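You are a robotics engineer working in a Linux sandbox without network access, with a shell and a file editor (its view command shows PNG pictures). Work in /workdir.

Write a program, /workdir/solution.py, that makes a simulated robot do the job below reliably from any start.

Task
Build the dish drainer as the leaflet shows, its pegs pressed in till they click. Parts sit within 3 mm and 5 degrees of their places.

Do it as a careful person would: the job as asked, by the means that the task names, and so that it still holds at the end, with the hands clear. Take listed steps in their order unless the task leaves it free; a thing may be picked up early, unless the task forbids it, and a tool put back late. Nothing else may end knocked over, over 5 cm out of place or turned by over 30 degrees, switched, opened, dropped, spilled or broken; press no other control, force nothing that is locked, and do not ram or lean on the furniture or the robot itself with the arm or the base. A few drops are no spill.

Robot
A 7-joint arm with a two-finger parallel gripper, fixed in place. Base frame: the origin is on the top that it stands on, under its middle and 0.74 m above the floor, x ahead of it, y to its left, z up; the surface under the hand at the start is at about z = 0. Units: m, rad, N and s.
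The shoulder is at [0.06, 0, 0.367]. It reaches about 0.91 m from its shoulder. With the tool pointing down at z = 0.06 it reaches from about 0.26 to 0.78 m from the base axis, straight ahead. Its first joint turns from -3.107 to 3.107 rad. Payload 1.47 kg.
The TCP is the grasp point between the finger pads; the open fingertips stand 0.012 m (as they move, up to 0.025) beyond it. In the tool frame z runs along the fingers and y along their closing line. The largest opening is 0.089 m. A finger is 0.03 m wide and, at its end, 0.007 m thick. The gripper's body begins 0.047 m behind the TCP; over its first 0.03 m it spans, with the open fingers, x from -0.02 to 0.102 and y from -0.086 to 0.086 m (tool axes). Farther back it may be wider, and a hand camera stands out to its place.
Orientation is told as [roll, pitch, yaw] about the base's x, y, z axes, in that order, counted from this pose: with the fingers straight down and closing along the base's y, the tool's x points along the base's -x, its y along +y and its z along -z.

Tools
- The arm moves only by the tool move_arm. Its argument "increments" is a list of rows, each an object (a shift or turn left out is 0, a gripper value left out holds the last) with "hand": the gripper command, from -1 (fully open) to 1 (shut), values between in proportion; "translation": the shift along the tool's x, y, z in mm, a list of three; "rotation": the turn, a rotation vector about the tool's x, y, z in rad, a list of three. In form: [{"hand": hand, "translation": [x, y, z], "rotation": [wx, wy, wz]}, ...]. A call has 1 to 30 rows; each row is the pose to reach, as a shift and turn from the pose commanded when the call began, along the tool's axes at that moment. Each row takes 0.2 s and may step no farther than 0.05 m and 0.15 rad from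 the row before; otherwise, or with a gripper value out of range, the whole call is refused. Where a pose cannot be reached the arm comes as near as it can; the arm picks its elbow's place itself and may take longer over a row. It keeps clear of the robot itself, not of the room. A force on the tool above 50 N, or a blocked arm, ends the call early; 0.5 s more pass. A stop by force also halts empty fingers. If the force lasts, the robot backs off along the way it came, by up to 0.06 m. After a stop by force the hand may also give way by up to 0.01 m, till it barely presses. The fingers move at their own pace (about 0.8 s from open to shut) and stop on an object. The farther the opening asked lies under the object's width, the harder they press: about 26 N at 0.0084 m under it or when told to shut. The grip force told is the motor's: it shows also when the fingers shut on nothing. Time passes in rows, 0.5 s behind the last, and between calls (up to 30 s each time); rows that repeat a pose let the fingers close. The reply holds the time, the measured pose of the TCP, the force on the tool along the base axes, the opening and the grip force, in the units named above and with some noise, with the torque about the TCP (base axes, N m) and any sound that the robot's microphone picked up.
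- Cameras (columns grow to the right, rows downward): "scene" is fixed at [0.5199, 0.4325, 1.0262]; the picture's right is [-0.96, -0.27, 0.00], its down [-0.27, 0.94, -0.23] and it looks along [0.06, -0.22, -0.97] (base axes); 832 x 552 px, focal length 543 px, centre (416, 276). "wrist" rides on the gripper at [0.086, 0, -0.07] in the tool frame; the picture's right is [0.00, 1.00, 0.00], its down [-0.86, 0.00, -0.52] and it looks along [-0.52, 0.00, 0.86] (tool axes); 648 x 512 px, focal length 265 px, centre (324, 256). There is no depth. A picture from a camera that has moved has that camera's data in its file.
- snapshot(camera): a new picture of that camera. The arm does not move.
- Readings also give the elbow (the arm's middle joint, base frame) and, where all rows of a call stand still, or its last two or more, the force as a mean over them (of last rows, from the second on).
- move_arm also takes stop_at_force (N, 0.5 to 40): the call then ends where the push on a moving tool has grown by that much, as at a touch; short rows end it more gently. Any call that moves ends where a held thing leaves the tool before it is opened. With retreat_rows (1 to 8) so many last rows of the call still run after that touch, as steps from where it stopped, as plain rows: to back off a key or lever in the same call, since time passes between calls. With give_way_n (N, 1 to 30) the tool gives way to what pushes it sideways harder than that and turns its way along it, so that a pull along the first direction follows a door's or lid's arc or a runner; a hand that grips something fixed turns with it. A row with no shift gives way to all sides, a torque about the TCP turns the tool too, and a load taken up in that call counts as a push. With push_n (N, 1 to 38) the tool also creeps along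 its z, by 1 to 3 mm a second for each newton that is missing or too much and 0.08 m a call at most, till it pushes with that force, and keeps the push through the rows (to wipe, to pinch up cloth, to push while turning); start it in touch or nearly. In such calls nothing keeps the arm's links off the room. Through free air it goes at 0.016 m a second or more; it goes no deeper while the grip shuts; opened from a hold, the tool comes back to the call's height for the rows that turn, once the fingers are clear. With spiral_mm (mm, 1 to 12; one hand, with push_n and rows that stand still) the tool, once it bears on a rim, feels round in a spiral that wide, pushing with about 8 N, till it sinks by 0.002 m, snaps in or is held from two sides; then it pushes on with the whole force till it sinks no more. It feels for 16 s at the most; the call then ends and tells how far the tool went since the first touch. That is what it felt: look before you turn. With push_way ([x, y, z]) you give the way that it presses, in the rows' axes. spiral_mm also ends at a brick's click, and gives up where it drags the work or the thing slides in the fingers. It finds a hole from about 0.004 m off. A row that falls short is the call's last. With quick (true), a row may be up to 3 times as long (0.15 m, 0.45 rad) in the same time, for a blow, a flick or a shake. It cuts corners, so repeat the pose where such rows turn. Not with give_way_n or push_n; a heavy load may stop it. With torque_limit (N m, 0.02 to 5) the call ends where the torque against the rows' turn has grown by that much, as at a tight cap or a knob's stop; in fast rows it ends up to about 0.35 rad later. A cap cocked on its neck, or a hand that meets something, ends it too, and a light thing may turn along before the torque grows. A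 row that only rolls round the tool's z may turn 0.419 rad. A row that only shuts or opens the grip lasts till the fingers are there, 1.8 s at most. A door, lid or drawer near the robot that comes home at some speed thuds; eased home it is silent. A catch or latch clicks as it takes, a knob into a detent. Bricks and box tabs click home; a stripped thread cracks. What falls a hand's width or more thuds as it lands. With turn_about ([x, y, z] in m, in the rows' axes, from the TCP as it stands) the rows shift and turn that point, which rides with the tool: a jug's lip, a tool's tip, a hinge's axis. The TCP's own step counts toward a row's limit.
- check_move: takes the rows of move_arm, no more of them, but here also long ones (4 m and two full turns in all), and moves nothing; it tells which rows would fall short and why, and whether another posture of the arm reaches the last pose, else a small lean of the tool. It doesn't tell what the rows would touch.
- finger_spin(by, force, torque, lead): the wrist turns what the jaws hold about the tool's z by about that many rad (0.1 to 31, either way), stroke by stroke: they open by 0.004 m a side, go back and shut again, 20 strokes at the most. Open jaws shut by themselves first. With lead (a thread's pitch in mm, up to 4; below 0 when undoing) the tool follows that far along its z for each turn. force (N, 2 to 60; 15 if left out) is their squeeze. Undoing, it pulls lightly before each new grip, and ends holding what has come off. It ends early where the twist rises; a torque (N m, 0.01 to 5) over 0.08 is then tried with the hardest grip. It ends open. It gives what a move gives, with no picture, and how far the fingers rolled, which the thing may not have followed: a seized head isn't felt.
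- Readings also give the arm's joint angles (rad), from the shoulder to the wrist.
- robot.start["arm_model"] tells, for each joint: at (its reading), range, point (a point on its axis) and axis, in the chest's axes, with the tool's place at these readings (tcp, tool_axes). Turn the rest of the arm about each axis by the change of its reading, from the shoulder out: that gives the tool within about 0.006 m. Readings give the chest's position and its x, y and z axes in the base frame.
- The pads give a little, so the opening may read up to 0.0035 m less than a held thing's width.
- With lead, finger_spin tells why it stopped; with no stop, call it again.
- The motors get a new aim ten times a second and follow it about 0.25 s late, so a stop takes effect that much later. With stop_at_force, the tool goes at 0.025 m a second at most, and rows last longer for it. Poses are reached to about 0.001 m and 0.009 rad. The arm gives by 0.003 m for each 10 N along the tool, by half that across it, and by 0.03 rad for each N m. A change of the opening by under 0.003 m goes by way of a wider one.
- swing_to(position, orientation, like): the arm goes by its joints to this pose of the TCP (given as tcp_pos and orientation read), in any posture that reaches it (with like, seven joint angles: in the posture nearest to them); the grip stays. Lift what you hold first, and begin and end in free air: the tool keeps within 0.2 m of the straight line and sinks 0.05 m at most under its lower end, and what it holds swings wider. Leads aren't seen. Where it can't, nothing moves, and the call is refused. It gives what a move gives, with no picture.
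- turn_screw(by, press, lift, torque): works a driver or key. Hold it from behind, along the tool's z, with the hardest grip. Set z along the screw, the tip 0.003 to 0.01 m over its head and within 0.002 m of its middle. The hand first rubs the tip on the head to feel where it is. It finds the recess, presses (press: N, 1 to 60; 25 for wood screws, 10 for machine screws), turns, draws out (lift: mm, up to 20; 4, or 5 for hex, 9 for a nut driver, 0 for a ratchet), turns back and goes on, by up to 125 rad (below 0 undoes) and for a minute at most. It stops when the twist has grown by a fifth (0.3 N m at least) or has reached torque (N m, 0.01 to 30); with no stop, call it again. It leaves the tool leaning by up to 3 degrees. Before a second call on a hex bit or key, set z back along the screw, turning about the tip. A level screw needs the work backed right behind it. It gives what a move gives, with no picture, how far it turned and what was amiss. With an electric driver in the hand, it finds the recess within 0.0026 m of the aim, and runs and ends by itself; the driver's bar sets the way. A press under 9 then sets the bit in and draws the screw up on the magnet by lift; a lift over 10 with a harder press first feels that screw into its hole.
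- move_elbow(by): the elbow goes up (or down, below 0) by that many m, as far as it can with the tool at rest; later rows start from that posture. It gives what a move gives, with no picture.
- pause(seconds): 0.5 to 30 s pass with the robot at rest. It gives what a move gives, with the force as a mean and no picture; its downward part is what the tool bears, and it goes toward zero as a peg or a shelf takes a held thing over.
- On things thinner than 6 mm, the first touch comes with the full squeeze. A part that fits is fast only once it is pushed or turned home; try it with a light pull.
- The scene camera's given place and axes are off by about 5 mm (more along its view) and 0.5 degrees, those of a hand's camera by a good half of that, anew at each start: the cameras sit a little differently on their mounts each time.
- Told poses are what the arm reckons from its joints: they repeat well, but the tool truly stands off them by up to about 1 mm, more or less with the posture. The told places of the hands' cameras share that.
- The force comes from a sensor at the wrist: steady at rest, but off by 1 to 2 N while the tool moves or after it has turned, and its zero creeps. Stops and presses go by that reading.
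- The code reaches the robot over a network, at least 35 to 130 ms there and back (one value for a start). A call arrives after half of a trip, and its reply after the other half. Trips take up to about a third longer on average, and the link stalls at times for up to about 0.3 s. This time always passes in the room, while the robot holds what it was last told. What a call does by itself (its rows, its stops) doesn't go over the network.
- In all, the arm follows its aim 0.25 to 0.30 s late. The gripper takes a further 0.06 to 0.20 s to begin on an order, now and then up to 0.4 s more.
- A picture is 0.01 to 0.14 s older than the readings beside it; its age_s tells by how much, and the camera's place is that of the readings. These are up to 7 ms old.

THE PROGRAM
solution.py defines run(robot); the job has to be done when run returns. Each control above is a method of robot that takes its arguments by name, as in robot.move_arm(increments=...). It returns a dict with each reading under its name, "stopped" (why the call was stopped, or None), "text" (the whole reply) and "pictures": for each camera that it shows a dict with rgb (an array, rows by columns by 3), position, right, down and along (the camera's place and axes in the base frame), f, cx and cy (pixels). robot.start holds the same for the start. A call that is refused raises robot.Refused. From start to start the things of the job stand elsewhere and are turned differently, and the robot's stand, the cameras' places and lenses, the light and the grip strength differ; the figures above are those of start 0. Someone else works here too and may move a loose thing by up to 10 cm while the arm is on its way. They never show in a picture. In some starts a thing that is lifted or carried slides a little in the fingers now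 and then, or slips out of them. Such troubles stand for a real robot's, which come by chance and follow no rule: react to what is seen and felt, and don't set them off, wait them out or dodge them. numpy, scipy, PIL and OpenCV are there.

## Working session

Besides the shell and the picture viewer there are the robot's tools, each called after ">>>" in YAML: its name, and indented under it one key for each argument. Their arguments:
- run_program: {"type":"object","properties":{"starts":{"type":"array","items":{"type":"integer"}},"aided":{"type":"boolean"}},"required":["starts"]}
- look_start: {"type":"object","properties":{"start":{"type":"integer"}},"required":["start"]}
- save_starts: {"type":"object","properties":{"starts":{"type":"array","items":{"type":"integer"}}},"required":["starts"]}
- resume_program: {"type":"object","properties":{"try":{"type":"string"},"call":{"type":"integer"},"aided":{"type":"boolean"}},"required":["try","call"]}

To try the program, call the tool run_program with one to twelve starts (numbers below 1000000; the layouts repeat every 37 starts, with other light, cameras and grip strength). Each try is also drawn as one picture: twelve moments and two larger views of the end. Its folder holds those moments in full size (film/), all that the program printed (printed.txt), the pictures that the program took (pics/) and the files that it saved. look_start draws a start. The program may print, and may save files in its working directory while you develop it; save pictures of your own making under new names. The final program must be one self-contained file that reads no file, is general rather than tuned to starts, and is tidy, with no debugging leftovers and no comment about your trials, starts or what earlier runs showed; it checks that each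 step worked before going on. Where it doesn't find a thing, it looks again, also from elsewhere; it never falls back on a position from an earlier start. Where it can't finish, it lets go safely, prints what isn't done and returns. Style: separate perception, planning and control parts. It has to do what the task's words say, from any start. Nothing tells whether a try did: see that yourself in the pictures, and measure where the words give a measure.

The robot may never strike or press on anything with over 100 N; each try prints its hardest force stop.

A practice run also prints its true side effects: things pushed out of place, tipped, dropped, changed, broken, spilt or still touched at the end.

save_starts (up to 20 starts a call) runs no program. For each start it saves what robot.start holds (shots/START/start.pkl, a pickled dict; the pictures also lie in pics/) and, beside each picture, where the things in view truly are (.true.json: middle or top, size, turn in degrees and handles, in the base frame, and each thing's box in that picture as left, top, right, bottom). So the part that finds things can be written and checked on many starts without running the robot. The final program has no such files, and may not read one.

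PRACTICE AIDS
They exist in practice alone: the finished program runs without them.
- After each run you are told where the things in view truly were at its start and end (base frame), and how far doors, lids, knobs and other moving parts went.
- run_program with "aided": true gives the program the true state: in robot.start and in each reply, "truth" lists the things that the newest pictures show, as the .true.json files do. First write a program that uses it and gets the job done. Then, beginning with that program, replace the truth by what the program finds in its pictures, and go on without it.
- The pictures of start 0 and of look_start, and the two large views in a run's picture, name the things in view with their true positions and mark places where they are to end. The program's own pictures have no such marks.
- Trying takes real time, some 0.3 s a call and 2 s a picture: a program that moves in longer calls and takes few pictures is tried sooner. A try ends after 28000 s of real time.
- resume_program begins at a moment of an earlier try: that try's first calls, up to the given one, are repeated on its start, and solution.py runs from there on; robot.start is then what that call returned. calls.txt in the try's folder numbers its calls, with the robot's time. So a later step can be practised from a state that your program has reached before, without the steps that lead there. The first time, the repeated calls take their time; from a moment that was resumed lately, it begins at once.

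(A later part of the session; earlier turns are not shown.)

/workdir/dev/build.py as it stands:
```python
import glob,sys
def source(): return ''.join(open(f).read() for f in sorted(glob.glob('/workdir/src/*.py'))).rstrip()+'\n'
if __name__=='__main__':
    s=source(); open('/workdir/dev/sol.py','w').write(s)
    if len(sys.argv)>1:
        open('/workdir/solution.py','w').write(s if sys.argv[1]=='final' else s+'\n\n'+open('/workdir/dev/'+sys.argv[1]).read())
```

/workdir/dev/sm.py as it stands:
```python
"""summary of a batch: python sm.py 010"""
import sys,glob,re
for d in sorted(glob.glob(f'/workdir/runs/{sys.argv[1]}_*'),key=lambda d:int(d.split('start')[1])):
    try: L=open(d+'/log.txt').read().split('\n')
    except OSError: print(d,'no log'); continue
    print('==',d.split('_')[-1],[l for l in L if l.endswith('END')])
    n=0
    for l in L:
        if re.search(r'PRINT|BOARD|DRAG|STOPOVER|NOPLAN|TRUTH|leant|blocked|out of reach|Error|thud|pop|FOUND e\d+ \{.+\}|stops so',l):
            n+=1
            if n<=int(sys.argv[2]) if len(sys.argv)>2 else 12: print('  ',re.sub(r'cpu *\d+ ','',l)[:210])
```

```bash
cd /workdir; cat src/60_control*; 
```

```text
# ======================================================================================
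# Control
# ======================================================================================


class Trouble(Exception):
    """A step didn't go as planned; the robot has to look afresh before it goes on."""


class Arm:
    """Moves the tool through poses in the base frame, and watches for stops and lost parts.

    pose is where the tool is measured to be; aim is where it was last told to be.
    """

    def __init__(self, robot, kinematics):
        self.robot, self.kinematics = robot, kinematics
        self.reply = robot.start
        self.aim = self.pose
        self.command = self.sent = -1.0
        self.part = self.grasp = self.hold = None
        self.clicked = False

    @property
    def pose(self):
        return frame(self.reply["tcp_pos"], Rotation.from_euler("xyz", self.reply["orientation"]).as_matrix() @ FINGERS_DOWN)

    @property
    def lag(self):
        return np.linalg.norm(self.pose[:3, 3] - self.aim[:3, 3])

    @property
    def opening(self):
        return self.reply["width"]

    @property
    def widest(self):
        """The opening that the fingers have or are on their way to."""
        return max(self.opening, (1 - self.command) / 2 * FULL_OPENING)

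    @property
    def orders_pending(self):
        return self.command != self.sent

    def _call(self, tool, **arguments):
        try:
            self.reply = tool(**arguments)
        except self.robot.Refused as refusal:
            raise Trouble(f"a move was refused: {refusal}") from None
        self.clicked |= any(line.startswith("heard") and ("snap" in line or "click" in line)
                            for line in self.reply["text"].splitlines())

    def _rows(self, poses):
        back = inverse(self.aim)
        return [{"hand": self.command, "translation": ((back @ pose)[:3, 3] / MM).tolist(),
                 "rotation": rotvec_of((back @ pose)[:3, :3]).tolist()} for pose in poses]

    def _send(self, poses, **options):
        """Goes through these poses in one call; tells whether it got to their end.

        A call ends early when the held part shifts; if the pads still have it, the rest follows in another.
        """
        self._call(self.robot.move_arm, increments=self._rows(poses), **options)
        self.sent, text = self.command, self.reply["text"]
        done = not self.reply["stopped"] and "out of reach" not in text
        shifted_in_hand = "left the tool" in text
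        if shifted_in_hand:
            self._call(self.robot.move_arm, increments=self._rows([self.aim] * 2))
        if "on the row's line" in text:
            way = unit(poses[-1][:3, 3] - self.aim[:3, 3])
            self.aim = shifted(self.aim, way * (way @ (self.pose[:3, 3] - self.aim[:3, 3])))
            self.aim = self.aim if self.lag < 2.5 * MM else self.pose
        else:
            self.aim = poses[-1] if done and "push_n" not in options else self.pose
        if self.part:
            self.part.pose = self.pose @ inverse(self.hold)
            if self.opening < self.grasp.width - min(3.5 * MM, self.grasp.width / 3):
                name, self.part = self.part.shape.name, None
                raise Trouble(f"the {name} slipped out of the fingers")
            if shifted_in_hand:
                nearest = np.argmin([np.abs(pose - self.aim).max() for pose in poses])
                return self._send(poses[nearest:], **options)
        return done

    def note_grip(self):
        self.hold = inverse(self.part.pose) @ self.pose

    def set_opening(self, opening):
        self.command = float(np.clip(1 - 2 * opening / FULL_OPENING, -1, 1))

    def follow(self, poses):
        """Goes through free air along poses that lie one row apart."""
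        for first in range(0, len(poses), 30):
            batch = poses[first:first + 30]
            if self._send(batch) and self.lag > 1.2 * MM:
                self._send(batch[-1:])
            if self.reply["stopped"] or np.linalg.norm(self.pose[:3, 3] - batch[-1][:3, 3]) > 7 * MM:
                raise Trouble("the arm fell short of its aim")

    def line(self, start, end, step=0.04):
        return self.kinematics.between(start, end, step, 0.13)

    def move(self, pose, step=0.04):
        self.follow(self.line(self.aim, pose, step))

    def settle(self, pose):
        """Goes a short way, and takes out what the first move leaves over."""
        self.move(pose, step=0.01)
        miss = (pose[:3, 3] - self.pose[:3, 3]) * [1, 1, 0]
        if np.linalg.norm(miss) > 0.7 * MM:
            self.move(shifted(self.aim, miss))

    def feel_along(self, poses, force, slack=3 * MM):
        """Goes slowly, as far as the tool can without pushing harder; tells whether it went all the way."""
        done = all(self._send(poses[first:first + 30], stop_at_force=force) for first in range(0, len(poses), 30))
        return done and self.lag < slack

    def feel(self, shift, force, slack=3 * MM):
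        return self.feel_along(self.kinematics.between(self.aim, shifted(self.aim, shift), 0.005, 0.03), force, slack)

    def relax(self):
        """Stops pushing or pulling on whatever holds the tool back."""
        self._send([self.pose])

    def feel_round(self, force, radius):
        """Bears down and feels round in a spiral for the way in."""
        self._send([self.aim] * 8, push_n=force, push_way=(-self.aim[2, :3]).tolist(), spiral_mm=radius / MM)

    def draw_along(self, poses, force):
        """Goes through poses while bearing down."""
        self._send(poses[:1] * 2 + poses + poses[-1:] * 2, push_n=force, push_way=(-self.aim[2, :3]).tolist())

    def close(self, part, grasp, hold, opening=0.0):
        self.set_opening(opening)
        self._send([self.aim])
        if not grasp.width - 3 * MM < self.opening < max(grasp.width, grasp.first_touch) + 3.5 * MM:
            raise Trouble(f"the fingers didn't close on the {part.shape.name}")
        self.part, self.grasp, self.hold = part, grasp, hold

    def open(self, opening):
        self.part = None
        self.set_opening(opening)
        self._send([self.aim])

    def swing(self, pose):
        """Goes to a pose in free air by the joints, which puts the elbow up."""
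        joints = self.kinematics.solve([pose])[0][0]
        orientation = Rotation.from_matrix(pose[:3, :3] @ FINGERS_DOWN).as_euler("xyz")
        self._call(self.robot.swing_to, position=pose[:3, 3].tolist(), orientation=orientation.tolist(), like=joints.tolist())
        self.aim = pose
        if self.reply["stopped"] or np.linalg.norm(self.pose[:3, 3] - pose[:3, 3]) > 7 * MM:
            self.aim = self.pose
            raise Trouble("the arm was stopped on its way")

    def look(self, mount):
        """A picture of the wrist camera, taken once the tool is at rest."""
        if self.lag > 1.2 * MM:
            self._send([self.aim])
        picture = self.robot.snapshot(camera="wrist")["pictures"]["wrist"]
        return View(picture, self.pose, self.opening, mount)
```

```bash
cd /workdir; cat src/80_job*; cd dev; ./py build.py hooks.py
```

```text
class Observer:
    """Takes the camera to where it sees the work, and keeps the scene up to date."""

    SAFE_HEIGHT = 0.38
    FIRST_LOOKS = [(0.58, 0.05), (0.45, 0.25), (0.45, -0.2), (0.42, 0.0), (0.68, 0.2), (0.66, -0.2)]
    # Viewpoints: the tool's offset from the base in m, its yaw, and its lean about x and y in degrees.
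    SURVEY = [((0.22, 0.02, 0.19), 180, (0, -14)), ((0.21, 0.03, 0.17), 90, (0, -8)), ((0.0, -0.01, 0.17), 90, (-26, 0)),
              ((-0.17, 0.02, 0.22), 90, (0, 0)), ((-0.19, 0.03, 0.22), 180, (0, 0)), ((-0.17, 0.11, 0.22), 270, (0, 0)),
              ((0.02, 0.05, 0.17), 270, (26, 0)), ((0.02, 0.0, 0.18), 180, (0, 0))]
    WIDER_SURVEY = [((0.2, 0.14, 0.2), 180, (0, -10)), ((0.18, 0.16, 0.2), 270, (0, -6)), ((-0.03, 0.2, 0.2), 180, (0, 0)),
                    ((-0.22, 0.22, 0.22), 200, (0, 0)), ((-0.2, -0.06, 0.3), 160, (0, 0)), ((0.18, -0.05, 0.28), 120, (0, -8))]
    INSPECTION = [((-0.04, 0.06, 0.17), 270, (0, 0)), ((0.06, 0.02, 0.17), 180, (0, 0)), ((0.05, 0.0, 0.17), 90, (0, 0))]

    def __init__(self, arm, scene, planner):
        self.arm, self.scene, self.planner = arm, scene, planner
        self.calibrated = False

    def look(self):
        return self.arm.look(self.scene.mount)

    def go_to(self, goal):
        """Takes the empty hand to a pose."""
        arm = self.arm
        over_start, over_goal = self.planner.swing_route(arm.aim, arm.reply["joint angles"], goal, arm.widest)
        if np.abs(over_start - arm.aim).max() > 2 * MM or arm.orders_pending:
            arm.move(over_start)
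        arm.swing(over_goal)
        if np.abs(over_goal - goal).max() > 2 * MM:
            arm.move(goal)

    def look_from(self, viewpoints):
        views = []
        self.arm.set_opening(FULL_OPENING)
        for offset, yaw, lean in viewpoints:
            pose = tool_pose(self.scene.base.middle + offset, yaw * DEG, np.array([*lean, 0]) * DEG)
            self.go_to(self.planner.kinematics.within_reach(pose))
            views.append(self.look())
        return views

    def find_base(self):
        """Looks down from high above till the base shows."""
        arm, within_reach = self.arm, self.planner.kinematics.within_reach
        arm.move(shifted(arm.aim, max(0, self.SAFE_HEIGHT - arm.aim[2, 3]) * Z))
        for place in self.FIRST_LOOKS:
            arm.swing(within_reach(tool_pose((*place, self.SAFE_HEIGHT - 0.04), math.pi)))
            view = self.look()
            self.scene.base = self.scene.search_base([view])
            if self.scene.base:
                return view
        raise Trouble("the base can't be found")

    def follow_board(self, views, held=None):
        if not self.scene.follow_board(views, held):
            raise Trouble("the base can't be made out")

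    def survey(self):
        """Finds the base and all parts, with more pictures from further out if some are missing."""
        scene = self.scene
        if self.calibrated:
            views = self.look_from(self.SURVEY)
            self.follow_board(views)
        else:
            views = [self.find_base()] + self.look_from(self.SURVEY)
            self.calibrated = scene.calibrate(views)
            if not self.calibrated:
                raise Trouble("the base can't be measured")
        scene.find_parts(views, scene.recheck(views, Scene.CLEAR))
        if any(map(scene.missing, STEPS)):
            scene.find_parts(views + self.look_from(self.WIDER_SURVEY), least=Scene.LIKELY)
        scene.note_holders()

    def inspect(self):
        views = self.look_from(self.INSPECTION)
        self.follow_board(views)
        self.scene.recheck(views, Scene.LIKELY)

    def check_seated(self, part, seat):
        """Looks at a part that was just let go, from beside it."""
        arm, scene = self.arm, self.scene
        aside = arm.aim[:3, 1] * [0.05, 0.05, 0] * np.sign(arm.aim[0, 1] + arm.aim[1, 1])
        self.go_to(self.planner.kinematics.within_reach(shifted(arm.aim, aside + 0.015 * Z)))
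        views = [self.look()]
        self.follow_board(views)
        if not scene.confirm(part, views, freedom((0.7, 0.7, 2.5), 1.2)) or not scene.sits_in(part, seat):
            raise Trouble(f"the {part.shape.name} doesn't look seated")

    def check_before_taking(self, part):
        if not self.scene.confirm(part, [self.look()], freedom((2, 2, 0.7), (0.7, 0.7, 1.5))):
            raise Trouble(f"the {part.shape.name} is not where it was")

    def check_in_hand(self):
        """Finds how the held part has slid or turned between the pads, and where the base now is."""
        arm, scene, part = self.arm, self.scene, self.arm.part
        view = self.look()
        refit_held(part, view, scene.others(part), scene.random)
        arm.note_grip()
        self.follow_board([view], part)


class Handler:
    """Takes a part, carries it and puts it in."""

    LIFT = 28 * MM

    def __init__(self, arm, scene, planner, observer):
        self.arm, self.scene, self.planner, self.observer = arm, scene, planner, observer
        self.origin = None

    def line_up(self, plan):
        """Hovers over the part and looks at it from there; tells whether the plan still holds."""
        self.arm.set_opening(plan.grasp.opening)
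        self.observer.go_to(backed_off(plan.part.pose @ plan.grasp.entry, plan.grasp.depth + Planner.HOVER))
        self.observer.check_before_taking(plan.part)
        return self.planner.can_take(plan)

    def reach_in(self, part, grasp):
        """Brings the open fingers round the part; where they meet the ground, leaves them room to close."""
        arm, target = self.arm, part.pose @ grasp.entry
        arm.move(backed_off(target, grasp.depth + 6 * MM), step=0.01)
        free = arm.feel(target[:3, 3] - arm.pose[:3, 3], 8)
        if np.linalg.norm(target[:3, 3] - arm.pose[:3, 3]) > 3.5 * MM:
            raise Trouble(f"the fingers were held up on their way to the {part.shape.name}")
        sinking = (fingertip_reach(grasp.width) - fingertip_reach(grasp.opening)) * -target[2, 2]
        if grasp.skims and free:
            arm.feel(-(sinking + 3.5 * MM) * Z, 4)
        if grasp.skims or not free:
            arm.move(shifted(arm.aim, (sinking + 0.5 * MM) * Z))

    def tip_up(self, fin, grasp):
        """Raises the near edge of a lying fin on the lower finger, till the pads can square it up."""
        poses = tipping_path(fin, grasp, self.arm.aim)
        if poses and not self.arm.feel_along(poses, 6):
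            raise Trouble("the fin can't be tipped up")

    def ease_out(self, fin, grasp, hold):
        """Askew pads would wedge a fin in its slot, so they pinch lightly and tighten as it comes free; tells whether it did.

        The fin swings out as the pads square it up. The hand draws back by as much, which keeps it over the comb.
        """
        arm, eased = self.arm, 9 * MM
        swing = ((arm.pose @ inverse(hold))[:3, 3] - fin.pose[:3, 3]) * [1, 1, 0]
        arm.close(fin, grasp, hold, max(grasp.first_touch - 3.2 * MM, grasp.width + 0.5 * MM))
        if not arm.feel(eased * Z, 8, slack=eased):
            return False
        arm.set_opening(grasp.width - 2.7 * MM)
        return arm.feel((self.LIFT - eased) * Z - 1.2 * swing, 12)

    def take(self, part, grasp):
        """Grips the part and lifts it clear."""
        arm, target = self.arm, part.pose @ grasp.entry
        self.origin = part.pose
        self.planner.shunned.append(target)
        self.reach_in(part, grasp)
        off = inverse(target) @ arm.pose
        hold = grasp.hold @ frame(off[:3, 3] * [1, 0, 1], turn(rotvec_of(off[:3, :3]) * Y))
        askew = part.shape is FIN and abs(grasp.cant) > 6 * DEG
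        if askew and part.pose[2, 2] > 0.99:
            lifted = self.ease_out(part, grasp, hold)
        else:
            if askew:
                self.tip_up(part, grasp)
            arm.close(part, grasp, hold)
            lifted = arm.feel(self.LIFT * Z, 12)
        if not lifted:
            arm.relax()
            arm.open(grasp.opening)
            raise Trouble(f"the {part.shape.name} is stuck")
        arm.set_opening(0)
        self.planner.shunned.pop()

    def carry(self, pose):
        """Takes the held part to a pose."""
        arm, tool = self.arm, pose @ self.arm.hold
        route = self.planner.carry_route(arm.aim, tool, arm.opening, arm.part, arm.hold)
        arm.follow(arm.line(arm.aim, route[0], 0.02) + route[1:] + arm.line(route[-1], tool, 0.02))

    def drag(self, plan):
        """Presses on a part with the shut fingertips and draws it along."""
        arm, before = self.arm, plan.part.middle
        arm.set_opening(0)
        self.observer.go_to(shifted(plan.poses[0], 0.03 * Z))
        self.observer.check_before_taking(plan.part)
        arm.settle(shifted(plan.poses[0], plan.part.middle - before + 0.012 * Z))
        if arm.feel(-0.02 * Z, 3):
            raise Trouble(f"the fingertips didn't meet the {plan.part.shape.name}")
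        arm.draw_along([shifted(arm.aim, pose[:3, 3] - plan.poses[0][:3, 3]) for pose in plan.poses], 4)
        arm.move(shifted(arm.aim, 0.03 * Z), step=0.015)
        plan.part.pose = shifted(plan.part.pose, (arm.pose[:3, 3] - plan.poses[0][:3, 3]) * [1, 1, 0])

    def over_seat(self, plan, height):
        return shifted(nearest_twin(plan.part.shape, self.scene.seat_pose(plan.seat), plan.goal), height * Z)

    def height(self, plan):
        return plan.part.pose[2, 3] - self.over_seat(plan, 0)[2, 3]

    def push(self, plan, beyond, force):
        """Pushes the held part down. The arm gives sideways under load, which must not tilt a peg."""
        miss = (self.over_seat(plan, 0) @ self.arm.hold - self.arm.pose)[:3, 3] * [1, 1, 0]
        upright = np.clip(1.4 * miss, -2.5 * MM, 2.5 * MM) if plan.part.shape is PEG else 0
        self.arm.feel(upright - (self.height(plan) + beyond) * Z, force)

    def insert(self, plan, search):
        """Lines the held part up over its seat and feels it in; tells whether it went in."""
        arm, entry = self.arm, plan.seat.entry
        self.carry(self.over_seat(plan, entry + Planner.CARRY_GAP))
        self.observer.check_in_hand()
        arm.settle(self.over_seat(plan, max(self.height(plan), entry + 4 * MM)) @ arm.hold)
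        arm.clicked = False
        if self.height(plan) > 1.5 * MM:
            arm.feel(-(self.height(plan) + 1 * MM) * Z, 8)
        if self.height(plan) > 1.5 * MM:
            self.push(plan, 1 * MM, 13)
        if search and self.height(plan) > entry - 5 * MM:
            arm.feel_round(10, 3.5 * MM)
        if self.height(plan) > entry - 5 * MM:
            return False
        if plan.part.shape is PEG and not arm.clicked:
            self.push(plan, 5 * MM, 20)
        return True

    def put_in(self, plan):
        for attempt in range(4):
            if self.insert(plan, search=attempt > 0):
                return
            self.arm.feel((plan.seat.entry + 8 * MM - self.height(plan)) * Z, 20)
        raise Trouble(f"the {plan.part.shape.name} doesn't go in")

    def set_down(self, pose):
        """Lowers the held part to a pose, till it touches."""
        self.carry(shifted(pose, 0.028 * Z))
        self.arm.feel(-0.032 * Z, 4)

    def let_go(self):
        arm, grasp = self.arm, self.arm.grasp
        if arm.reply["ft_force"][2] > 4:
            arm.move(shifted(arm.pose, 0.5 * MM * Z))
        arm.open(grasp.release)
        arm.move(backed_off(arm.aim, grasp.depth + Planner.HOVER), step=0.015)

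    def press_home(self, peg, seat):
        """Presses on a peg's cap with the shut fingertips till it clicks."""
        arm = self.arm
        top = apply(self.scene.seat_pose(seat), Z * (PEG.bounds[0, 1, 2] + fingertip_reach(0)))
        touch = tool_pose(top, math.pi)
        arm.set_opening(0)
        self.observer.go_to(shifted(touch, 0.03 * Z))
        arm.settle(shifted(touch, 0.014 * Z))
        arm.feel(-0.024 * Z, 24)
        arm.move(shifted(touch, 0.04 * Z), step=0.02)
        peg.pose = self.scene.seat_pose(seat)

    def carry_out(self, plan):
        """Takes the part to its seat or stopover and lets it go there."""
        self.take(plan.part, plan.grasp)
        if plan.seat.entry:
            self.put_in(plan)
        else:
            self.set_down(self.over_seat(plan, 0))
        self.let_go()
        plan.part.pose = self.over_seat(plan, 0)
        if plan.part.shape is PEG and plan.seat in SEATS and not self.arm.clicked:
            self.press_home(plan.part, plan.seat)

    def put_back(self):
        """Sets the held part down where it came from, or failing that where it is."""
        arm = self.arm
        place = self.planner.place_to_put_back(arm.part, arm.grasp, arm.hold, self.origin)
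        with contextlib.suppress(Trouble):
            if place is not None:
                return self.set_down(place)
        if arm.part:
            arm.feel(-max(arm.part.skin()[:, 2].min() - self.scene.table, MM) * Z, 4)

    def back_away(self):
        """Puts a held part back and draws the open hand clear."""
        arm = self.arm
        if arm.part:
            self.put_back()
        arm.open(min(FULL_OPENING, max(arm.opening + 10 * MM, arm.grasp.release if arm.grasp else 0)))
        arm.feel(-0.045 * arm.aim[:3, 2], 20)


class Builder:
    """Goes through the steps of the leaflet, and looks afresh whenever something goes amiss."""

    PATIENCE = 12

    def __init__(self, robot):
        kinematics = Kinematics(robot.start)
        self.arm, self.scene = Arm(robot, kinematics), Scene()
        self.planner = Planner(kinematics, self.scene)
        self.observer = Observer(self.arm, self.scene, self.planner)
        self.handler = Handler(self.arm, self.scene, self.planner, self.observer)

    def left_to_do(self):
        """How many of each part are not yet seated, in the leaflet's order. Rails that bear fins are in place."""
        left = {shape: len(self.scene.open_seats(shape)) for shape in STEPS} if self.scene.base else dict(STEPS)
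        if left[FIN] < STEPS[FIN]:
            left[RAIL] = 0
        return {shape: count for shape, count in left.items() if count}

    def seat_one(self, shape):
        """Seats one more part, or takes it a stage nearer to that."""
        scene = self.scene
        if shape is PEG:
            for peg, seat in itertools.product(scene.loose_parts(PEG), scene.open_seats(PEG)):
                if scene.sits_in(peg, seat, 9 * MM):
                    self.handler.press_home(peg, seat)
                    return self.observer.check_seated(peg, seat)
        for _ in range(3):
            plan = self.planner.next_plan(shape)
            if isinstance(plan, Drag):
                self.handler.drag(plan)
                return self.observer.survey()
            if self.handler.line_up(plan):
                break
        else:
            raise Trouble(f"no grip on the {shape.name} stays within reach")
        self.handler.carry_out(plan)
        if plan.seat in SEATS:
            self.observer.check_seated(plan.part, plan.seat)
        else:
            self.observer.survey()

    def build(self):
        """Works till the drainer stands and has been looked over, or till it makes no more headway."""
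        fewest, idle, surveyed = math.inf, 0, False
        while idle < self.PATIENCE:
            try:
                if not surveyed:
                    self.observer.survey()
                    surveyed = True
                if self.left_to_do():
                    self.seat_one(next(iter(self.left_to_do())))
                if not self.left_to_do():
                    self.observer.inspect()
                    if not self.left_to_do():
                        return
                    surveyed = False
            except Trouble as trouble:
                print(f"Looking again: {trouble}.")
                surveyed = False
                with contextlib.suppress(Trouble):
                    self.handler.back_away()
            left = sum(self.left_to_do().values())
            fewest, idle = min(fewest, left), 0 if left < fewest else idle + 1


def run(robot):
    builder = Builder(robot)
    builder.build()
    left = builder.left_to_do()
    if left:
        print("Not done, still to be seated: " + ", ".join(f"{count} x {shape.name}" for shape, count in left.items()) + ".")
    else:
        print("The drainer is built.")
```

>>> run_program:
  starts: [80,81,82,83,84,85,86,87]
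  aided: true

```text
start 80: the program ran to its end; ended at 423 s after 293 calls; force stops 0; side effects: none; picture: runs/027_start80/film.png
truly, at the start (base frame, m): slotted rail middle [0.33, 0.08, 0.022], turned -90.0 degrees; slotted rail middle [0.278, -0.021, 0.022], turned -87.0 degrees; plate fin middle [0.87, 0.095, 0.048], turned -180.0 degrees; plate fin middle [0.836, 0.095, 0.048], turned -180.0 degrees; plate fin middle [0.802, 0.095, 0.048], turned -180.0 degrees; plate fin middle [0.768, 0.095, 0.048], turned -180.0 degrees; plate fin middle [0.734, 0.095, 0.048], turned -180.0 degrees; cutlery pot middle [0.198, 0.055, 0.056], turned -180.0 degrees; cup peg middle [0.43, 0.232, 0.054], turned -180.0 degrees; cup peg middle [0.372, 0.232, 0.054], turned -180.0 degrees; cup peg middle [0.314, 0.232, 0.054], turned -180.0 degrees; cup peg middle [0.256, 0.232, 0.054], turned -180.0 degrees; cup peg middle [0.198, 0.232, 0.054], turned -180.0 degrees; dish drainer leaflet middle [0.611, -0.171, 0.133], turned 178.0 degrees; drainer base middle [0.53, 0.08, 0.024], turned -180.0 degrees; grey work board middle [0.53, 0.115, 0.016], turned -180.0 degrees
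truly, at the end (base frame, m): slotted rail middle [0.57, 0.008, 0.037], turned -180.0 degrees; slotted rail middle [0.57, 0.089, 0.037], turned -180.0 degrees; plate fin middle [0.638, 0.049, 0.066], turned 180.0 degrees; plate fin middle [0.604, 0.049, 0.066], turned 180.0 degrees; plate fin middle [0.57, 0.049, 0.066], turned 180.0 degrees; plate fin middle [0.536, 0.049, 0.066], turned 180.0 degrees; plate fin middle [0.502, 0.049, 0.066], turned 180.0 degrees; cutlery pot middle [0.421, 0.04, 0.071], turned 121.0 degrees; cup peg middle [0.647, 0.154, 0.069], turned 164.0 degrees; cup peg middle [0.588, 0.154, 0.069], turned 164.0 degrees; cup peg middle [0.53, 0.154, 0.069], turned 150.0 degrees; cup peg middle [0.473, 0.154, 0.069], turned 150.0 degrees; cup peg middle [0.415, 0.154, 0.07], turned 151.0 degrees; drainer base middle [0.53, 0.08, 0.024], turned -180.0 degrees; grey work board middle [0.53, 0.115, 0.016], turned -180.0 degrees; dish drainer leaflet middle [0.611, -0.171, 0.133], turned 178.0 degrees

start 81: the program ran to its end; ended at 634 s after 416 calls; force stops 0; side effects: none; picture: runs/027_start81/film.png
truly, at the start (base frame, m): slotted rail middle [0.33, 0.03, 0.022], turned -90.0 degrees; slotted rail middle [0.282, -0.03, 0.022], turned -91.0 degrees; plate fin middle [0.87, 0.045, 0.048], turned 180.0 degrees; plate fin middle [0.836, 0.045, 0.048], turned 180.0 degrees; plate fin middle [0.802, 0.045, 0.048], turned 180.0 degrees; plate fin middle [0.768, 0.045, 0.048], turned 180.0 degrees; plate fin middle [0.734, 0.045, 0.048], turned 180.0 degrees; cutlery pot middle [0.22, -0.105, 0.053], turned -2.0 degrees; cup peg middle [0.43, 0.182, 0.054], turned 180.0 degrees; cup peg middle [0.372, 0.182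, 0.054], turned 180.0 degrees; cup peg middle [0.314, 0.182, 0.054], turned 180.0 degrees; cup peg middle [0.256, 0.182, 0.054], turned 180.0 degrees; cup peg middle [0.198, 0.182, 0.054], turned 180.0 degrees; drainer base middle [0.53, 0.03, 0.024], turned 180.0 degrees; grey work board middle [0.53, 0.065, 0.016], turned 180.0 degrees; dish drainer leaflet middle [0.531, -0.272, 0.133], turned 177.0 degrees
truly, at the end (base frame, m): slotted rail middle [0.562, -0.043, 0.037], turned -180.0 degrees; slotted rail middle [0.562, 0.038, 0.037], turned 0.0 degrees; plate fin middle [0.63, -0.002, 0.066], turned 180.0 degrees; plate fin middle [0.596, -0.002, 0.066], turned 180.0 degrees; plate fin middle [0.562, -0.002, 0.066], turned 180.0 degrees; plate fin middle [0.528, -0.002, 0.066], turned 180.0 degrees; plate fin middle [0.494, -0.002, 0.066], turned 180.0 degrees; cutlery pot middle [0.413, -0.01, 0.071], turned -29.0 degrees; cup peg middle [0.639, 0.103, 0.069], turned 164.0 degrees; cup peg middle [0.581, 0.103, 0.069], turned 164.0 degrees; cup peg middle [0.523, 0.103, 0.069], turned 165.0 degrees; cup peg middle [0.465, 0.104, 0.069], turned 150.0 degrees; cup peg middle [0.407, 0.104, 0.069], turned 136.0 degrees; drainer base middle [0.522, 0.029, 0.024], turned 180.0 degrees; grey work board middle [0.522, 0.064, 0.016], turned 180.0 degrees; dish drainer leaflet middle [0.531, -0.272, 0.133], turned 177.0 degrees

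start 82: the program ran to its end; ended at 846 s after 567 calls; force stops 0; side effects: none; picture: runs/027_start82/film.png
truly, at the start (base frame, m): slotted rail middle [0.33, 0.08, 0.022], turned -90.0 degrees; slotted rail middle [0.272, 0.08, 0.022], turned -90.0 degrees; plate fin middle [0.87, 0.095, 0.048], turned -180.0 degrees; plate fin middle [0.836, 0.095, 0.048], turned -180.0 degrees; plate fin middle [0.802, 0.095, 0.048], turned -180.0 degrees; plate fin middle [0.768, 0.095, 0.048], turned -180.0 degrees; plate fin middle [0.734, 0.095, 0.048], turned -180.0 degrees; cutlery pot middle [0.198, 0.055, 0.056], turned -180.0 degrees; cup peg middle [0.43, 0.232, 0.054], turned -180.0 degrees; cup peg middle [0.372, 0.232, 0.054], turned -180.0 degrees; cup peg middle [0.314, 0.232, 0.054], turned -180.0 degrees; cup peg middle [0.256, 0.232, 0.054], turned -180.0 degrees; cup peg middle [0.198, 0.232, 0.054], turned -180.0 degrees; dish drainer leaflet middle [0.628, -0.221, 0.133], turned 169.0 degrees; drainer base middle [0.53, 0.08, 0.024], turned -180.0 degrees
truly, at the end (base frame, m): slotted rail middle [0.57, 0.008, 0.037], turned -180.0 degrees; slotted rail middle [0.57, 0.089, 0.037], turned 180.0 degrees; plate fin middle [0.935, 0.095, 0.008], turned 180.0 degrees; plate fin middle [0.604, 0.049, 0.066], turned 180.0 degrees; plate fin middle [0.57, 0.048, 0.066], turned -180.0 degrees; plate fin middle [0.536, 0.049, 0.066], turned 180.0 degrees; plate fin middle [0.502, 0.049, 0.066], turned 180.0 degrees; cutlery pot middle [0.198, 0.055, 0.056], turned -180.0 degrees; cup peg middle [0.43, 0.232, 0.054], turned -180.0 degrees; cup peg middle [0.372, 0.232, 0.054], turned -180.0 degrees; cup peg middle [0.314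, 0.232, 0.054], turned -180.0 degrees; cup peg middle [0.256, 0.232, 0.054], turned -180.0 degrees; cup peg middle [0.198, 0.232, 0.054], turned -180.0 degrees; drainer base middle [0.53, 0.08, 0.024], turned -180.0 degrees; grey work board middle [0.53, 0.115, 0.016], turned -180.0 degrees; dish drainer leaflet middle [0.628, -0.221, 0.133], turned 169.0 degrees

start 83: the program ran to its end; ended at 404 s after 282 calls; force stops 0; side effects: none; picture: runs/027_start83/film.png
truly, at the start (base frame, m): slotted rail middle [0.33, 0.03, 0.022], turned -90.0 degrees; slotted rail middle [0.272, 0.03, 0.022], turned -90.0 degrees; plate fin middle [0.87, 0.045, 0.048], turned -180.0 degrees; plate fin middle [0.836, 0.045, 0.048], turned -180.0 degrees; plate fin middle [0.802, 0.045, 0.048], turned -180.0 degrees; plate fin middle [0.768, 0.045, 0.048], turned -180.0 degrees; plate fin middle [0.734, 0.045, 0.048], turned -180.0 degrees; cutlery pot middle [0.198, 0.005, 0.056], turned -180.0 degrees; cup peg middle [0.43, 0.182, 0.054], turned -180.0 degrees; cup peg middle [0.372, 0.182, 0.054], turned -180.0 degrees; cup peg middle [0.314, 0.182, 0.054], turned -180.0 degrees; cup peg middle [0.256, 0.182, 0.054], turned -180.0 degrees; cup peg middle [0.198, 0.182, 0.054], turned -180.0 degrees; drainer base middle [0.53, 0.03, 0.024], turned -180.0 degrees; grey work board middle [0.53, 0.065, 0.016], turned -180.0 degrees; dish drainer leaflet middle [0.537, -0.278, 0.133], turned -165.0 degrees
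truly, at the end (base frame, m): slotted rail middle [0.57, -0.041, 0.037], turned 180.0 degrees; slotted rail middle [0.57, 0.039, 0.037], turned 0.0 degrees; plate fin middle [0.637, -0.001, 0.066], turned 180.0 degrees; plate fin middle [0.604, -0.001, 0.066], turned 180.0 degrees; plate fin middle [0.569, -0.001, 0.066], turned 180.0 degrees; plate fin middle [0.535, -0.001, 0.066], turned -180.0 degrees; plate fin middle [0.502, -0.001, 0.066], turned 180.0 degrees; cutlery pot middle [0.421, -0.011, 0.071], turned 135.0 degrees; cup peg middle [0.646, 0.104, 0.069], turned 162.0 degrees; cup peg middle [0.588, 0.104, 0.069], turned 165.0 degrees; cup peg middle [0.53, 0.104, 0.069], turned 162.0 degrees; cup peg middle [0.473, 0.104, 0.069], turned 151.0 degrees; cup peg middle [0.415, 0.104, 0.069], turned 138.0 degrees; drainer base middle [0.53, 0.03, 0.024], turned 180.0 degrees; grey work board middle [0.53, 0.065, 0.016], turned -180.0 degrees; dish drainer leaflet middle [0.537, -0.278, 0.133], turned -165.0 degrees

start 84: the program ran to its end; ended at 767 s after 500 calls; force stops 0; side effects: none; picture: runs/027_start84/film.png
truly, at the start (base frame, m): slotted rail middle [0.33, 0.03, 0.022], turned -90.0 degrees; slotted rail middle [0.272, 0.03, 0.022], turned -90.0 degrees; plate fin middle [0.87, 0.045, 0.048], turned -180.0 degrees; plate fin middle [0.836, 0.045, 0.048], turned -180.0 degrees; plate fin middle [0.802, 0.045, 0.048], turned -180.0 degrees; plate fin middle [0.768, 0.045, 0.048], turned -180.0 degrees; plate fin middle [0.734, 0.045, 0.048], turned -180.0 degrees; cutlery pot middle [0.198, 0.005, 0.056], turned -180.0 degrees; cup peg middle [0.43, 0.182, 0.054], turned -180.0 degrees; cup peg middle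 [0.372, 0.182, 0.054], turned -180.0 degrees; cup peg middle [0.314, 0.182, 0.054], turned -180.0 degrees; cup peg middle [0.256, 0.182, 0.054], turned -180.0 degrees; cup peg middle [0.198, 0.182, 0.054], turned -180.0 degrees; drainer base middle [0.53, 0.03, 0.024], turned -180.0 degrees; grey work board middle [0.53, 0.065, 0.016], turned -180.0 degrees
truly, at the end (base frame, m): slotted rail middle [0.57, -0.042, 0.037], turned 180.0 degrees; slotted rail middle [0.571, 0.038, 0.037], turned 0.0 degrees; plate fin middle [0.638, -0.001, 0.066], turned 180.0 degrees; plate fin middle [0.604, -0.001, 0.066], turned 180.0 degrees; plate fin middle [0.571, -0.002, 0.066], turned 180.0 degrees; plate fin middle [0.537, -0.001, 0.066], turned 180.0 degrees; plate fin middle [0.503, -0.001, 0.066], turned 180.0 degrees; cutlery pot middle [0.421, -0.01, 0.071], turned 131.0 degrees; cup peg middle [0.647, 0.104, 0.069], turned 165.0 degrees; cup peg middle [0.589, 0.104, 0.069], turned 164.0 degrees; cup peg middle [0.53, 0.104, 0.069], turned 165.0 degrees; cup peg middle [0.473, 0.104, 0.069], turned 151.0 degrees; cup peg middle [0.414, 0.104, 0.069], turned 135.0 degrees; drainer base middle [0.53, 0.03, 0.024], turned 180.0 degrees; grey work board middle [0.53, 0.065, 0.016], turned -180.0 degrees; dish drainer leaflet middle [0.611, -0.279, 0.133], turned 167.0 degrees

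start 85: the program ran to its end; ended at 453 s after 309 calls; force stops 0; side effects: none; picture: runs/027_start85/film.png
truly, at the start (base frame, m): slotted rail middle [0.33, 0.03, 0.022], turned -90.0 degrees; slotted rail middle [0.272, 0.03, 0.022], turned -90.0 degrees; plate fin middle [0.87, 0.045, 0.048], turned -180.0 degrees; plate fin middle [0.836, 0.045, 0.048], turned -180.0 degrees; plate fin middle [0.802, 0.045, 0.048], turned -180.0 degrees; plate fin middle [0.768, 0.045, 0.048], turned -180.0 degrees; plate fin middle [0.734, 0.045, 0.048], turned -180.0 degrees; cutlery pot middle [0.198, 0.005, 0.056], turned -180.0 degrees; cup peg middle [0.43, 0.182, 0.054], turned -180.0 degrees; cup peg middle [0.372, 0.182, 0.054], turned -180.0 degrees; cup peg middle [0.314, 0.182, 0.054], turned -180.0 degrees; cup peg middle [0.256, 0.182, 0.054], turned -180.0 degrees; cup peg middle [0.198, 0.182, 0.054], turned -180.0 degrees; drainer base middle [0.53, 0.03, 0.024], turned -180.0 degrees; grey work board middle [0.53, 0.065, 0.016], turned -180.0 degrees
truly, at the end (base frame, m): slotted rail middle [0.57, -0.042, 0.037], turned 180.0 degrees; slotted rail middle [0.571, 0.039, 0.037], turned 0.0 degrees; plate fin middle [0.638, -0.001, 0.066], turned 180.0 degrees; plate fin middle [0.605, -0.001, 0.066], turned 180.0 degrees; plate fin middle [0.57, -0.001, 0.066], turned 180.0 degrees; plate fin middle [0.537, -0.001, 0.066], turned 180.0 degrees; plate fin middle [0.503, -0.001, 0.066], turned 180.0 degrees; cutlery pot middle [0.421, -0.011, 0.071], turned 135.0 degrees; cup peg middle [0.646, 0.104, 0.069], turned 165.0 degrees; cup peg middle [0.588, 0.104, 0.069], turned 165.0 degrees; cup peg middle [0.531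, 0.104, 0.069], turned 165.0 degrees; cup peg middle [0.473, 0.104, 0.069], turned 151.0 degrees; cup peg middle [0.414, 0.104, 0.069], turned 151.0 degrees; drainer base middle [0.53, 0.03, 0.024], turned 180.0 degrees; grey work board middle [0.53, 0.065, 0.016], turned -180.0 degrees; dish drainer leaflet middle [0.655, -0.23, 0.133], turned 178.0 degrees

start 86: the program ran to its end; ended at 784 s after 479 calls; force stops 0; side effects: none; picture: runs/027_start86/film.png
truly, at the start (base frame, m): slotted rail middle [0.33, -0.02, 0.022], turned -90.0 degrees; slotted rail middle [0.272, -0.02, 0.022], turned -90.0 degrees; plate fin middle [0.87, -0.005, 0.048], turned -180.0 degrees; plate fin middle [0.836, -0.005, 0.048], turned -180.0 degrees; plate fin middle [0.802, -0.005, 0.048], turned -180.0 degrees; plate fin middle [0.768, -0.005, 0.048], turned -180.0 degrees; plate fin middle [0.734, -0.005, 0.048], turned -180.0 degrees; cutlery pot middle [0.198, -0.045, 0.056], turned -180.0 degrees; cup peg middle [0.43, 0.132, 0.054], turned -180.0 degrees; cup peg middle [0.372, 0.132, 0.054], turned -180.0 degrees; cup peg middle [0.314, 0.132, 0.054], turned -180.0 degrees; cup peg middle [0.256, 0.132, 0.054], turned -180.0 degrees; cup peg middle [0.198, 0.132, 0.054], turned -180.0 degrees; grey work board middle [0.53, 0.015, 0.016], turned -180.0 degrees; drainer base middle [0.53, -0.02, 0.024], turned -180.0 degrees
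truly, at the end (base frame, m): slotted rail middle [0.566, -0.092, 0.037], turned 0.0 degrees; slotted rail middle [0.566, -0.012, 0.037], turned 0.0 degrees; plate fin middle [0.634, -0.051, 0.066], turned 180.0 degrees; plate fin middle [0.6, -0.051, 0.066], turned -180.0 degrees; plate fin middle [0.566, -0.052, 0.066], turned 180.0 degrees; plate fin middle [0.532, -0.052, 0.066], turned 180.0 degrees; plate fin middle [0.498, -0.051, 0.066], turned 180.0 degrees; cutlery pot middle [0.415, -0.06, 0.071], turned 149.0 degrees; cup peg middle [0.642, 0.054, 0.069], turned 166.0 degrees; cup peg middle [0.585, 0.054, 0.07], turned 150.0 degrees; cup peg middle [0.526, 0.054, 0.07], turned 149.0 degrees; cup peg middle [0.468, 0.054, 0.069], turned 164.0 degrees; cup peg middle [0.411, 0.054, 0.069], turned 149.0 degrees; drainer base middle [0.526, -0.02, 0.024], turned 180.0 degrees; grey work board middle [0.526, 0.015, 0.016], turned 180.0 degrees; dish drainer leaflet middle [0.595, -0.306, 0.133], turned -172.0 degrees

start 87: the program ran to its end; ended at 1625 s after 817 calls; force stops 0; side effects: none; picture: runs/027_start87/film.png
truly, at the start (base frame, m): slotted rail middle [0.33, -0.02, 0.022], turned -90.0 degrees; slotted rail middle [0.272, -0.02, 0.022], turned -90.0 degrees; plate fin middle [0.87, -0.005, 0.048], turned -180.0 degrees; plate fin middle [0.836, -0.005, 0.048], turned -180.0 degrees; plate fin middle [0.802, -0.005, 0.048], turned -180.0 degrees; plate fin middle [0.768, -0.005, 0.048], turned -180.0 degrees; plate fin middle [0.734, -0.005, 0.048], turned -180.0 degrees; cutlery pot middle [0.198, -0.045, 0.056], turned -180.0 degrees; cup peg middle [0.43, 0.132, 0.054], turned -180.0 degrees; cup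 peg middle [0.372, 0.132, 0.054], turned -180.0 degrees; cup peg middle [0.314, 0.132, 0.054], turned -180.0 degrees; cup peg middle [0.256, 0.132, 0.054], turned -180.0 degrees; cup peg middle [0.198, 0.132, 0.054], turned -180.0 degrees; drainer base middle [0.53, -0.02, 0.024], turned -180.0 degrees; grey work board middle [0.53, 0.015, 0.016], turned -180.0 degrees
truly, at the end (base frame, m): slotted rail middle [0.57, -0.092, 0.037], turned 0.0 degrees; slotted rail middle [0.57, -0.011, 0.037], turned 0.0 degrees; plate fin middle [0.638, -0.052, 0.066], turned -180.0 degrees; plate fin middle [0.605, -0.052, 0.066], turned -180.0 degrees; plate fin middle [0.57, -0.052, 0.066], turned -180.0 degrees; plate fin middle [0.536, -0.051, 0.066], turned -180.0 degrees; plate fin middle [0.502, -0.052, 0.066], turned -180.0 degrees; cutlery pot middle [0.42, -0.06, 0.071], turned 148.0 degrees; cup peg middle [0.646, 0.054, 0.07], turned 166.0 degrees; cup peg middle [0.588, 0.054, 0.069], turned 150.0 degrees; cup peg middle [0.531, 0.054, 0.069], turned 148.0 degrees; cup peg middle [0.472, 0.054, 0.069], turned 150.0 degrees; cup peg middle [0.413, 0.054, 0.069], turned 151.0 degrees; drainer base middle [0.53, -0.02, 0.024], turned -180.0 degrees; grey work board middle [0.53, 0.015, 0.016], turned 180.0 degrees; dish drainer leaflet middle [0.53, -0.305, 0.133], turned 179.0 degrees
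```

```bash
cd /workdir; python3 dev/sm.py 027 14; cat dev/f.sh
```

```text
== start80 ['423.1 c293 cpu 52 END']
   423.1 c293 PRINT The drainer is built.
== start81 ['634.2 c416 cpu 87 END']
   224.7 c144 PRINT Looking again: the fin is stuck.
   256.2 c168 BOARD True [-2.1, 0.1, 0.3] err [0.3, -0.4, -1.3] tilt 0.0/0
   279.4 c179 PRINT Looking again: the fin is stuck.
   332.1 c213 PRINT Looking again: the fin is stuck.
   387.9 c249 PRINT Looking again: the fin is stuck.
   419.7 c273 BOARD True [-3.5, -0.3, 0.1] err [0.4, 0.1, -1.4] tilt 0.0/0
   634.2 c416 PRINT The drainer is built.
== start82 ['846.0 c567 cpu167 END']
    76.7 c46 TRUTH elsewhere slotted rail [0.322, 0.063, 0.022] -87.0 0
    76.7 c46 PRINT Looking again: the rail is not where it was.
   203.3 c134 PRINT Looking again: the fin slipped out of the fingers.
   210.3 c139 TRUTH elsewhere plate fin [0.802, 0.095, 0.048] 180.0 0
   253.3 c168 PRINT Looking again: the fin slipped out of the fingers.
   260.9 c173 TRUTH elsewhere plate fin [0.751, 0.093, 0.035] 24.0 90
   320.3 c199 PRINT Looking again: the fingers didn't close on the fin.
   327.6 c204 TRUTH elsewhere plate fin [0.761, 0.096, 0.035] 105.0 90
   370.0 c232 PRINT Looking again: the fingers didn't close on the fin.
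   376.1 c237 TRUTH elsewhere plate fin [0.77, 0.094, 0.035] 110.0 90
   472.0 c305 PRINT Looking again: the fin is stuck.
   480.9 c311 TRUTH elsewhere plate fin [0.935, 0.095, 0.008] 180.0 83
   501.3 c329 PRINT Looking again: no loose fin can be taken.
   547.1 c353 PRINT Looking again: no loose fin can be taken.
== start83 ['404.0 c282 cpu 51 END']
   404.0 c282 PRINT The drainer is built.
== start84 ['766.9 c500 cpu143 END']
    52.6 c29 TRUTH elsewhere cup peg [0.314, 0.182, 0.054] -180.0 0
    62.7 c35 PRINT Looking again: the rail slipped out of the fingers.
    69.9 c40 TRUTH elsewhere slotted rail [0.323, 0.042, 0.019] -104.0 90
    92.0 c58 PLAN e5 rail [322.0, 43.0, 19.0] hold [0.0, 27.0, 14.0] depth 9 cant 0 open 44 pick (256, [0.0, 0.0]) place (180, [-55.0, 0.0]) STOPOVER [60.0, 143.0, -8.7] [35.0, 0.0, 0.0]
   147.8 c73 TRUTH elsewhere slotted rail [0.59, 0.18, 0.022] -180.0 0
   184.2 c97 TRUTH elsewhere slotted rail [0.66, 0.17, 0.022] -180.0 0
   184.2 c97 PRINT Looking again: the rail is not where it was.
   259.6 c147 PRINT Looking again: the rail slipped out of the fingers.
   267.2 c152 TRUTH elsewhere slotted rail [0.33, 0.015, 0.022] -77.0 0
   439.4 c272 PRINT Looking again: the fin is stuck.
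   447.6 c278 TRUTH elsewhere plate fin [0.868, 0.045, 0.035] 149.0 90
   495.5 c302    . move_ 2  [0.8106, 0.0468, 0.0631] F [0.5, 0.6, -0.7] w 0.0288 0.1 q3 -0.276 the wrist leant on something, up to 17 N lag [2.7, 1.9, 6.4]
   496.3 c303    . move_ 1  [0.8106, 0.0467, 0.0631] F [0.5, 0.6, -0.4] w 0.0288 0.0 q3 -0.276 the wrist leant on something, up to 17 N lag [2.7, 1.8, 6.4]
   496.3 c303 PRINT Looking again: the arm fell short of its aim.
== start85 ['453.1 c309 cpu 60 END']
   218.0 c140 PRINT Looking again: the fin is stuck.
   453.1 c309 PRINT The drainer is built.
== start86 ['783.3 c479 cpu153 END']
    67.4 c34 PRINT Looking again: the rail slipped out of the fingers.
    74.8 c39 TRUTH elsewhere slotted rail [0.32, -0.043, 0.022] -77.0 180
    97.5 c57 PLAN e5 rail [320.0, -43.0, 21.0] hold [0.0, 0.0, -15.0] depth 10 cant 0 open 38 pick (103, [-0.0, 2.0]) place (180, [-50.0, 0.0]) STOPOVER [60.0, 145.7, 11.4] [130.0, 0.0, 0.0]
   155.0 c72 TRUTH elsewhere slotted rail [0.59, 0.128, 0.019] 0.0 90
   176.9 c90 PLAN e9 rail [590.0, 128.0, 18.0] hold [0.0, 27.0, 14.0] depth 9 cant 0 open 44 pick (180, [1.0, 0.0]) place (180, [-55.0, 0.0]) STOPOVER [60.0, 143.0, -8.7] [35.0, 0.0, 0.0]
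   227.6 c105 TRUTH elsewhere slotted rail [0.589, 0.129, 0.022] 0.0 0
   406.1 c225 PRINT Looking again: the fin is stuck.
   490.5 c277 PRINT Looking again: the fin is stuck.
   499.4 c283 TRUTH elsewhere plate fin [0.871, -0.006, 0.048] 180.0 0
   545.3 c312 PRINT Looking again: the fin is stuck.
   578.3 c336 BOARD True [-4.4, -0.1, -0.1] err [-0.6, 0.2, -2.0] tilt 0.0/0
   783.3 c479 PRINT The drainer is built.
== start87 ['1624.8 c817 cpu1143 END']
   126.3 c77 PRINT Looking again: the fin doesn't look seated.
   189.4 c120 PRINT Looking again: the fin doesn't look seated.
   248.0 c161 PRINT Looking again: the fin doesn't look seated.
   346.4 c228 PRINT Looking again: the fingers were held up on their way to the pot.
   353.3 c233 TRUTH elsewhere cutlery pot [0.184, -0.019, 0.056] 180.0 0
   580.1 c384 TRUTH elsewhere slotted rail [0.57, -0.011, 0.037] 0.0 0
   580.1 c384 TRUTH elsewhere plate fin [0.638, -0.052, 0.066] -180.0 0
   580.1 c384 TRUTH elsewhere plate fin [0.605, -0.052, 0.066] -180.0 0
   600.8 c402 FOUND e91 {'rail': 1, 'fin': 1}
   649.5 c418 FOUND e92 {'fin': 1}
   649.5 c418 PRINT Looking again: a fin can't be found.
   699.6 c441 FOUND e95 {'fin': 1}
   747.6 c458 FOUND e96 {'fin': 1}
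   747.6 c458 PRINT Looking again: a fin can't be found.
f () 
{ 
    awk -v a=$2 -v b=$3 '{c=substr($2,2)+0} c>=a&&c<=b' $1/log.txt | sed 's/cpu *[0-9]* *\(\. \)\?//; s/stop_at_force/sf/; s/move_/m/' | cut -c1-${4:-200}
}
```

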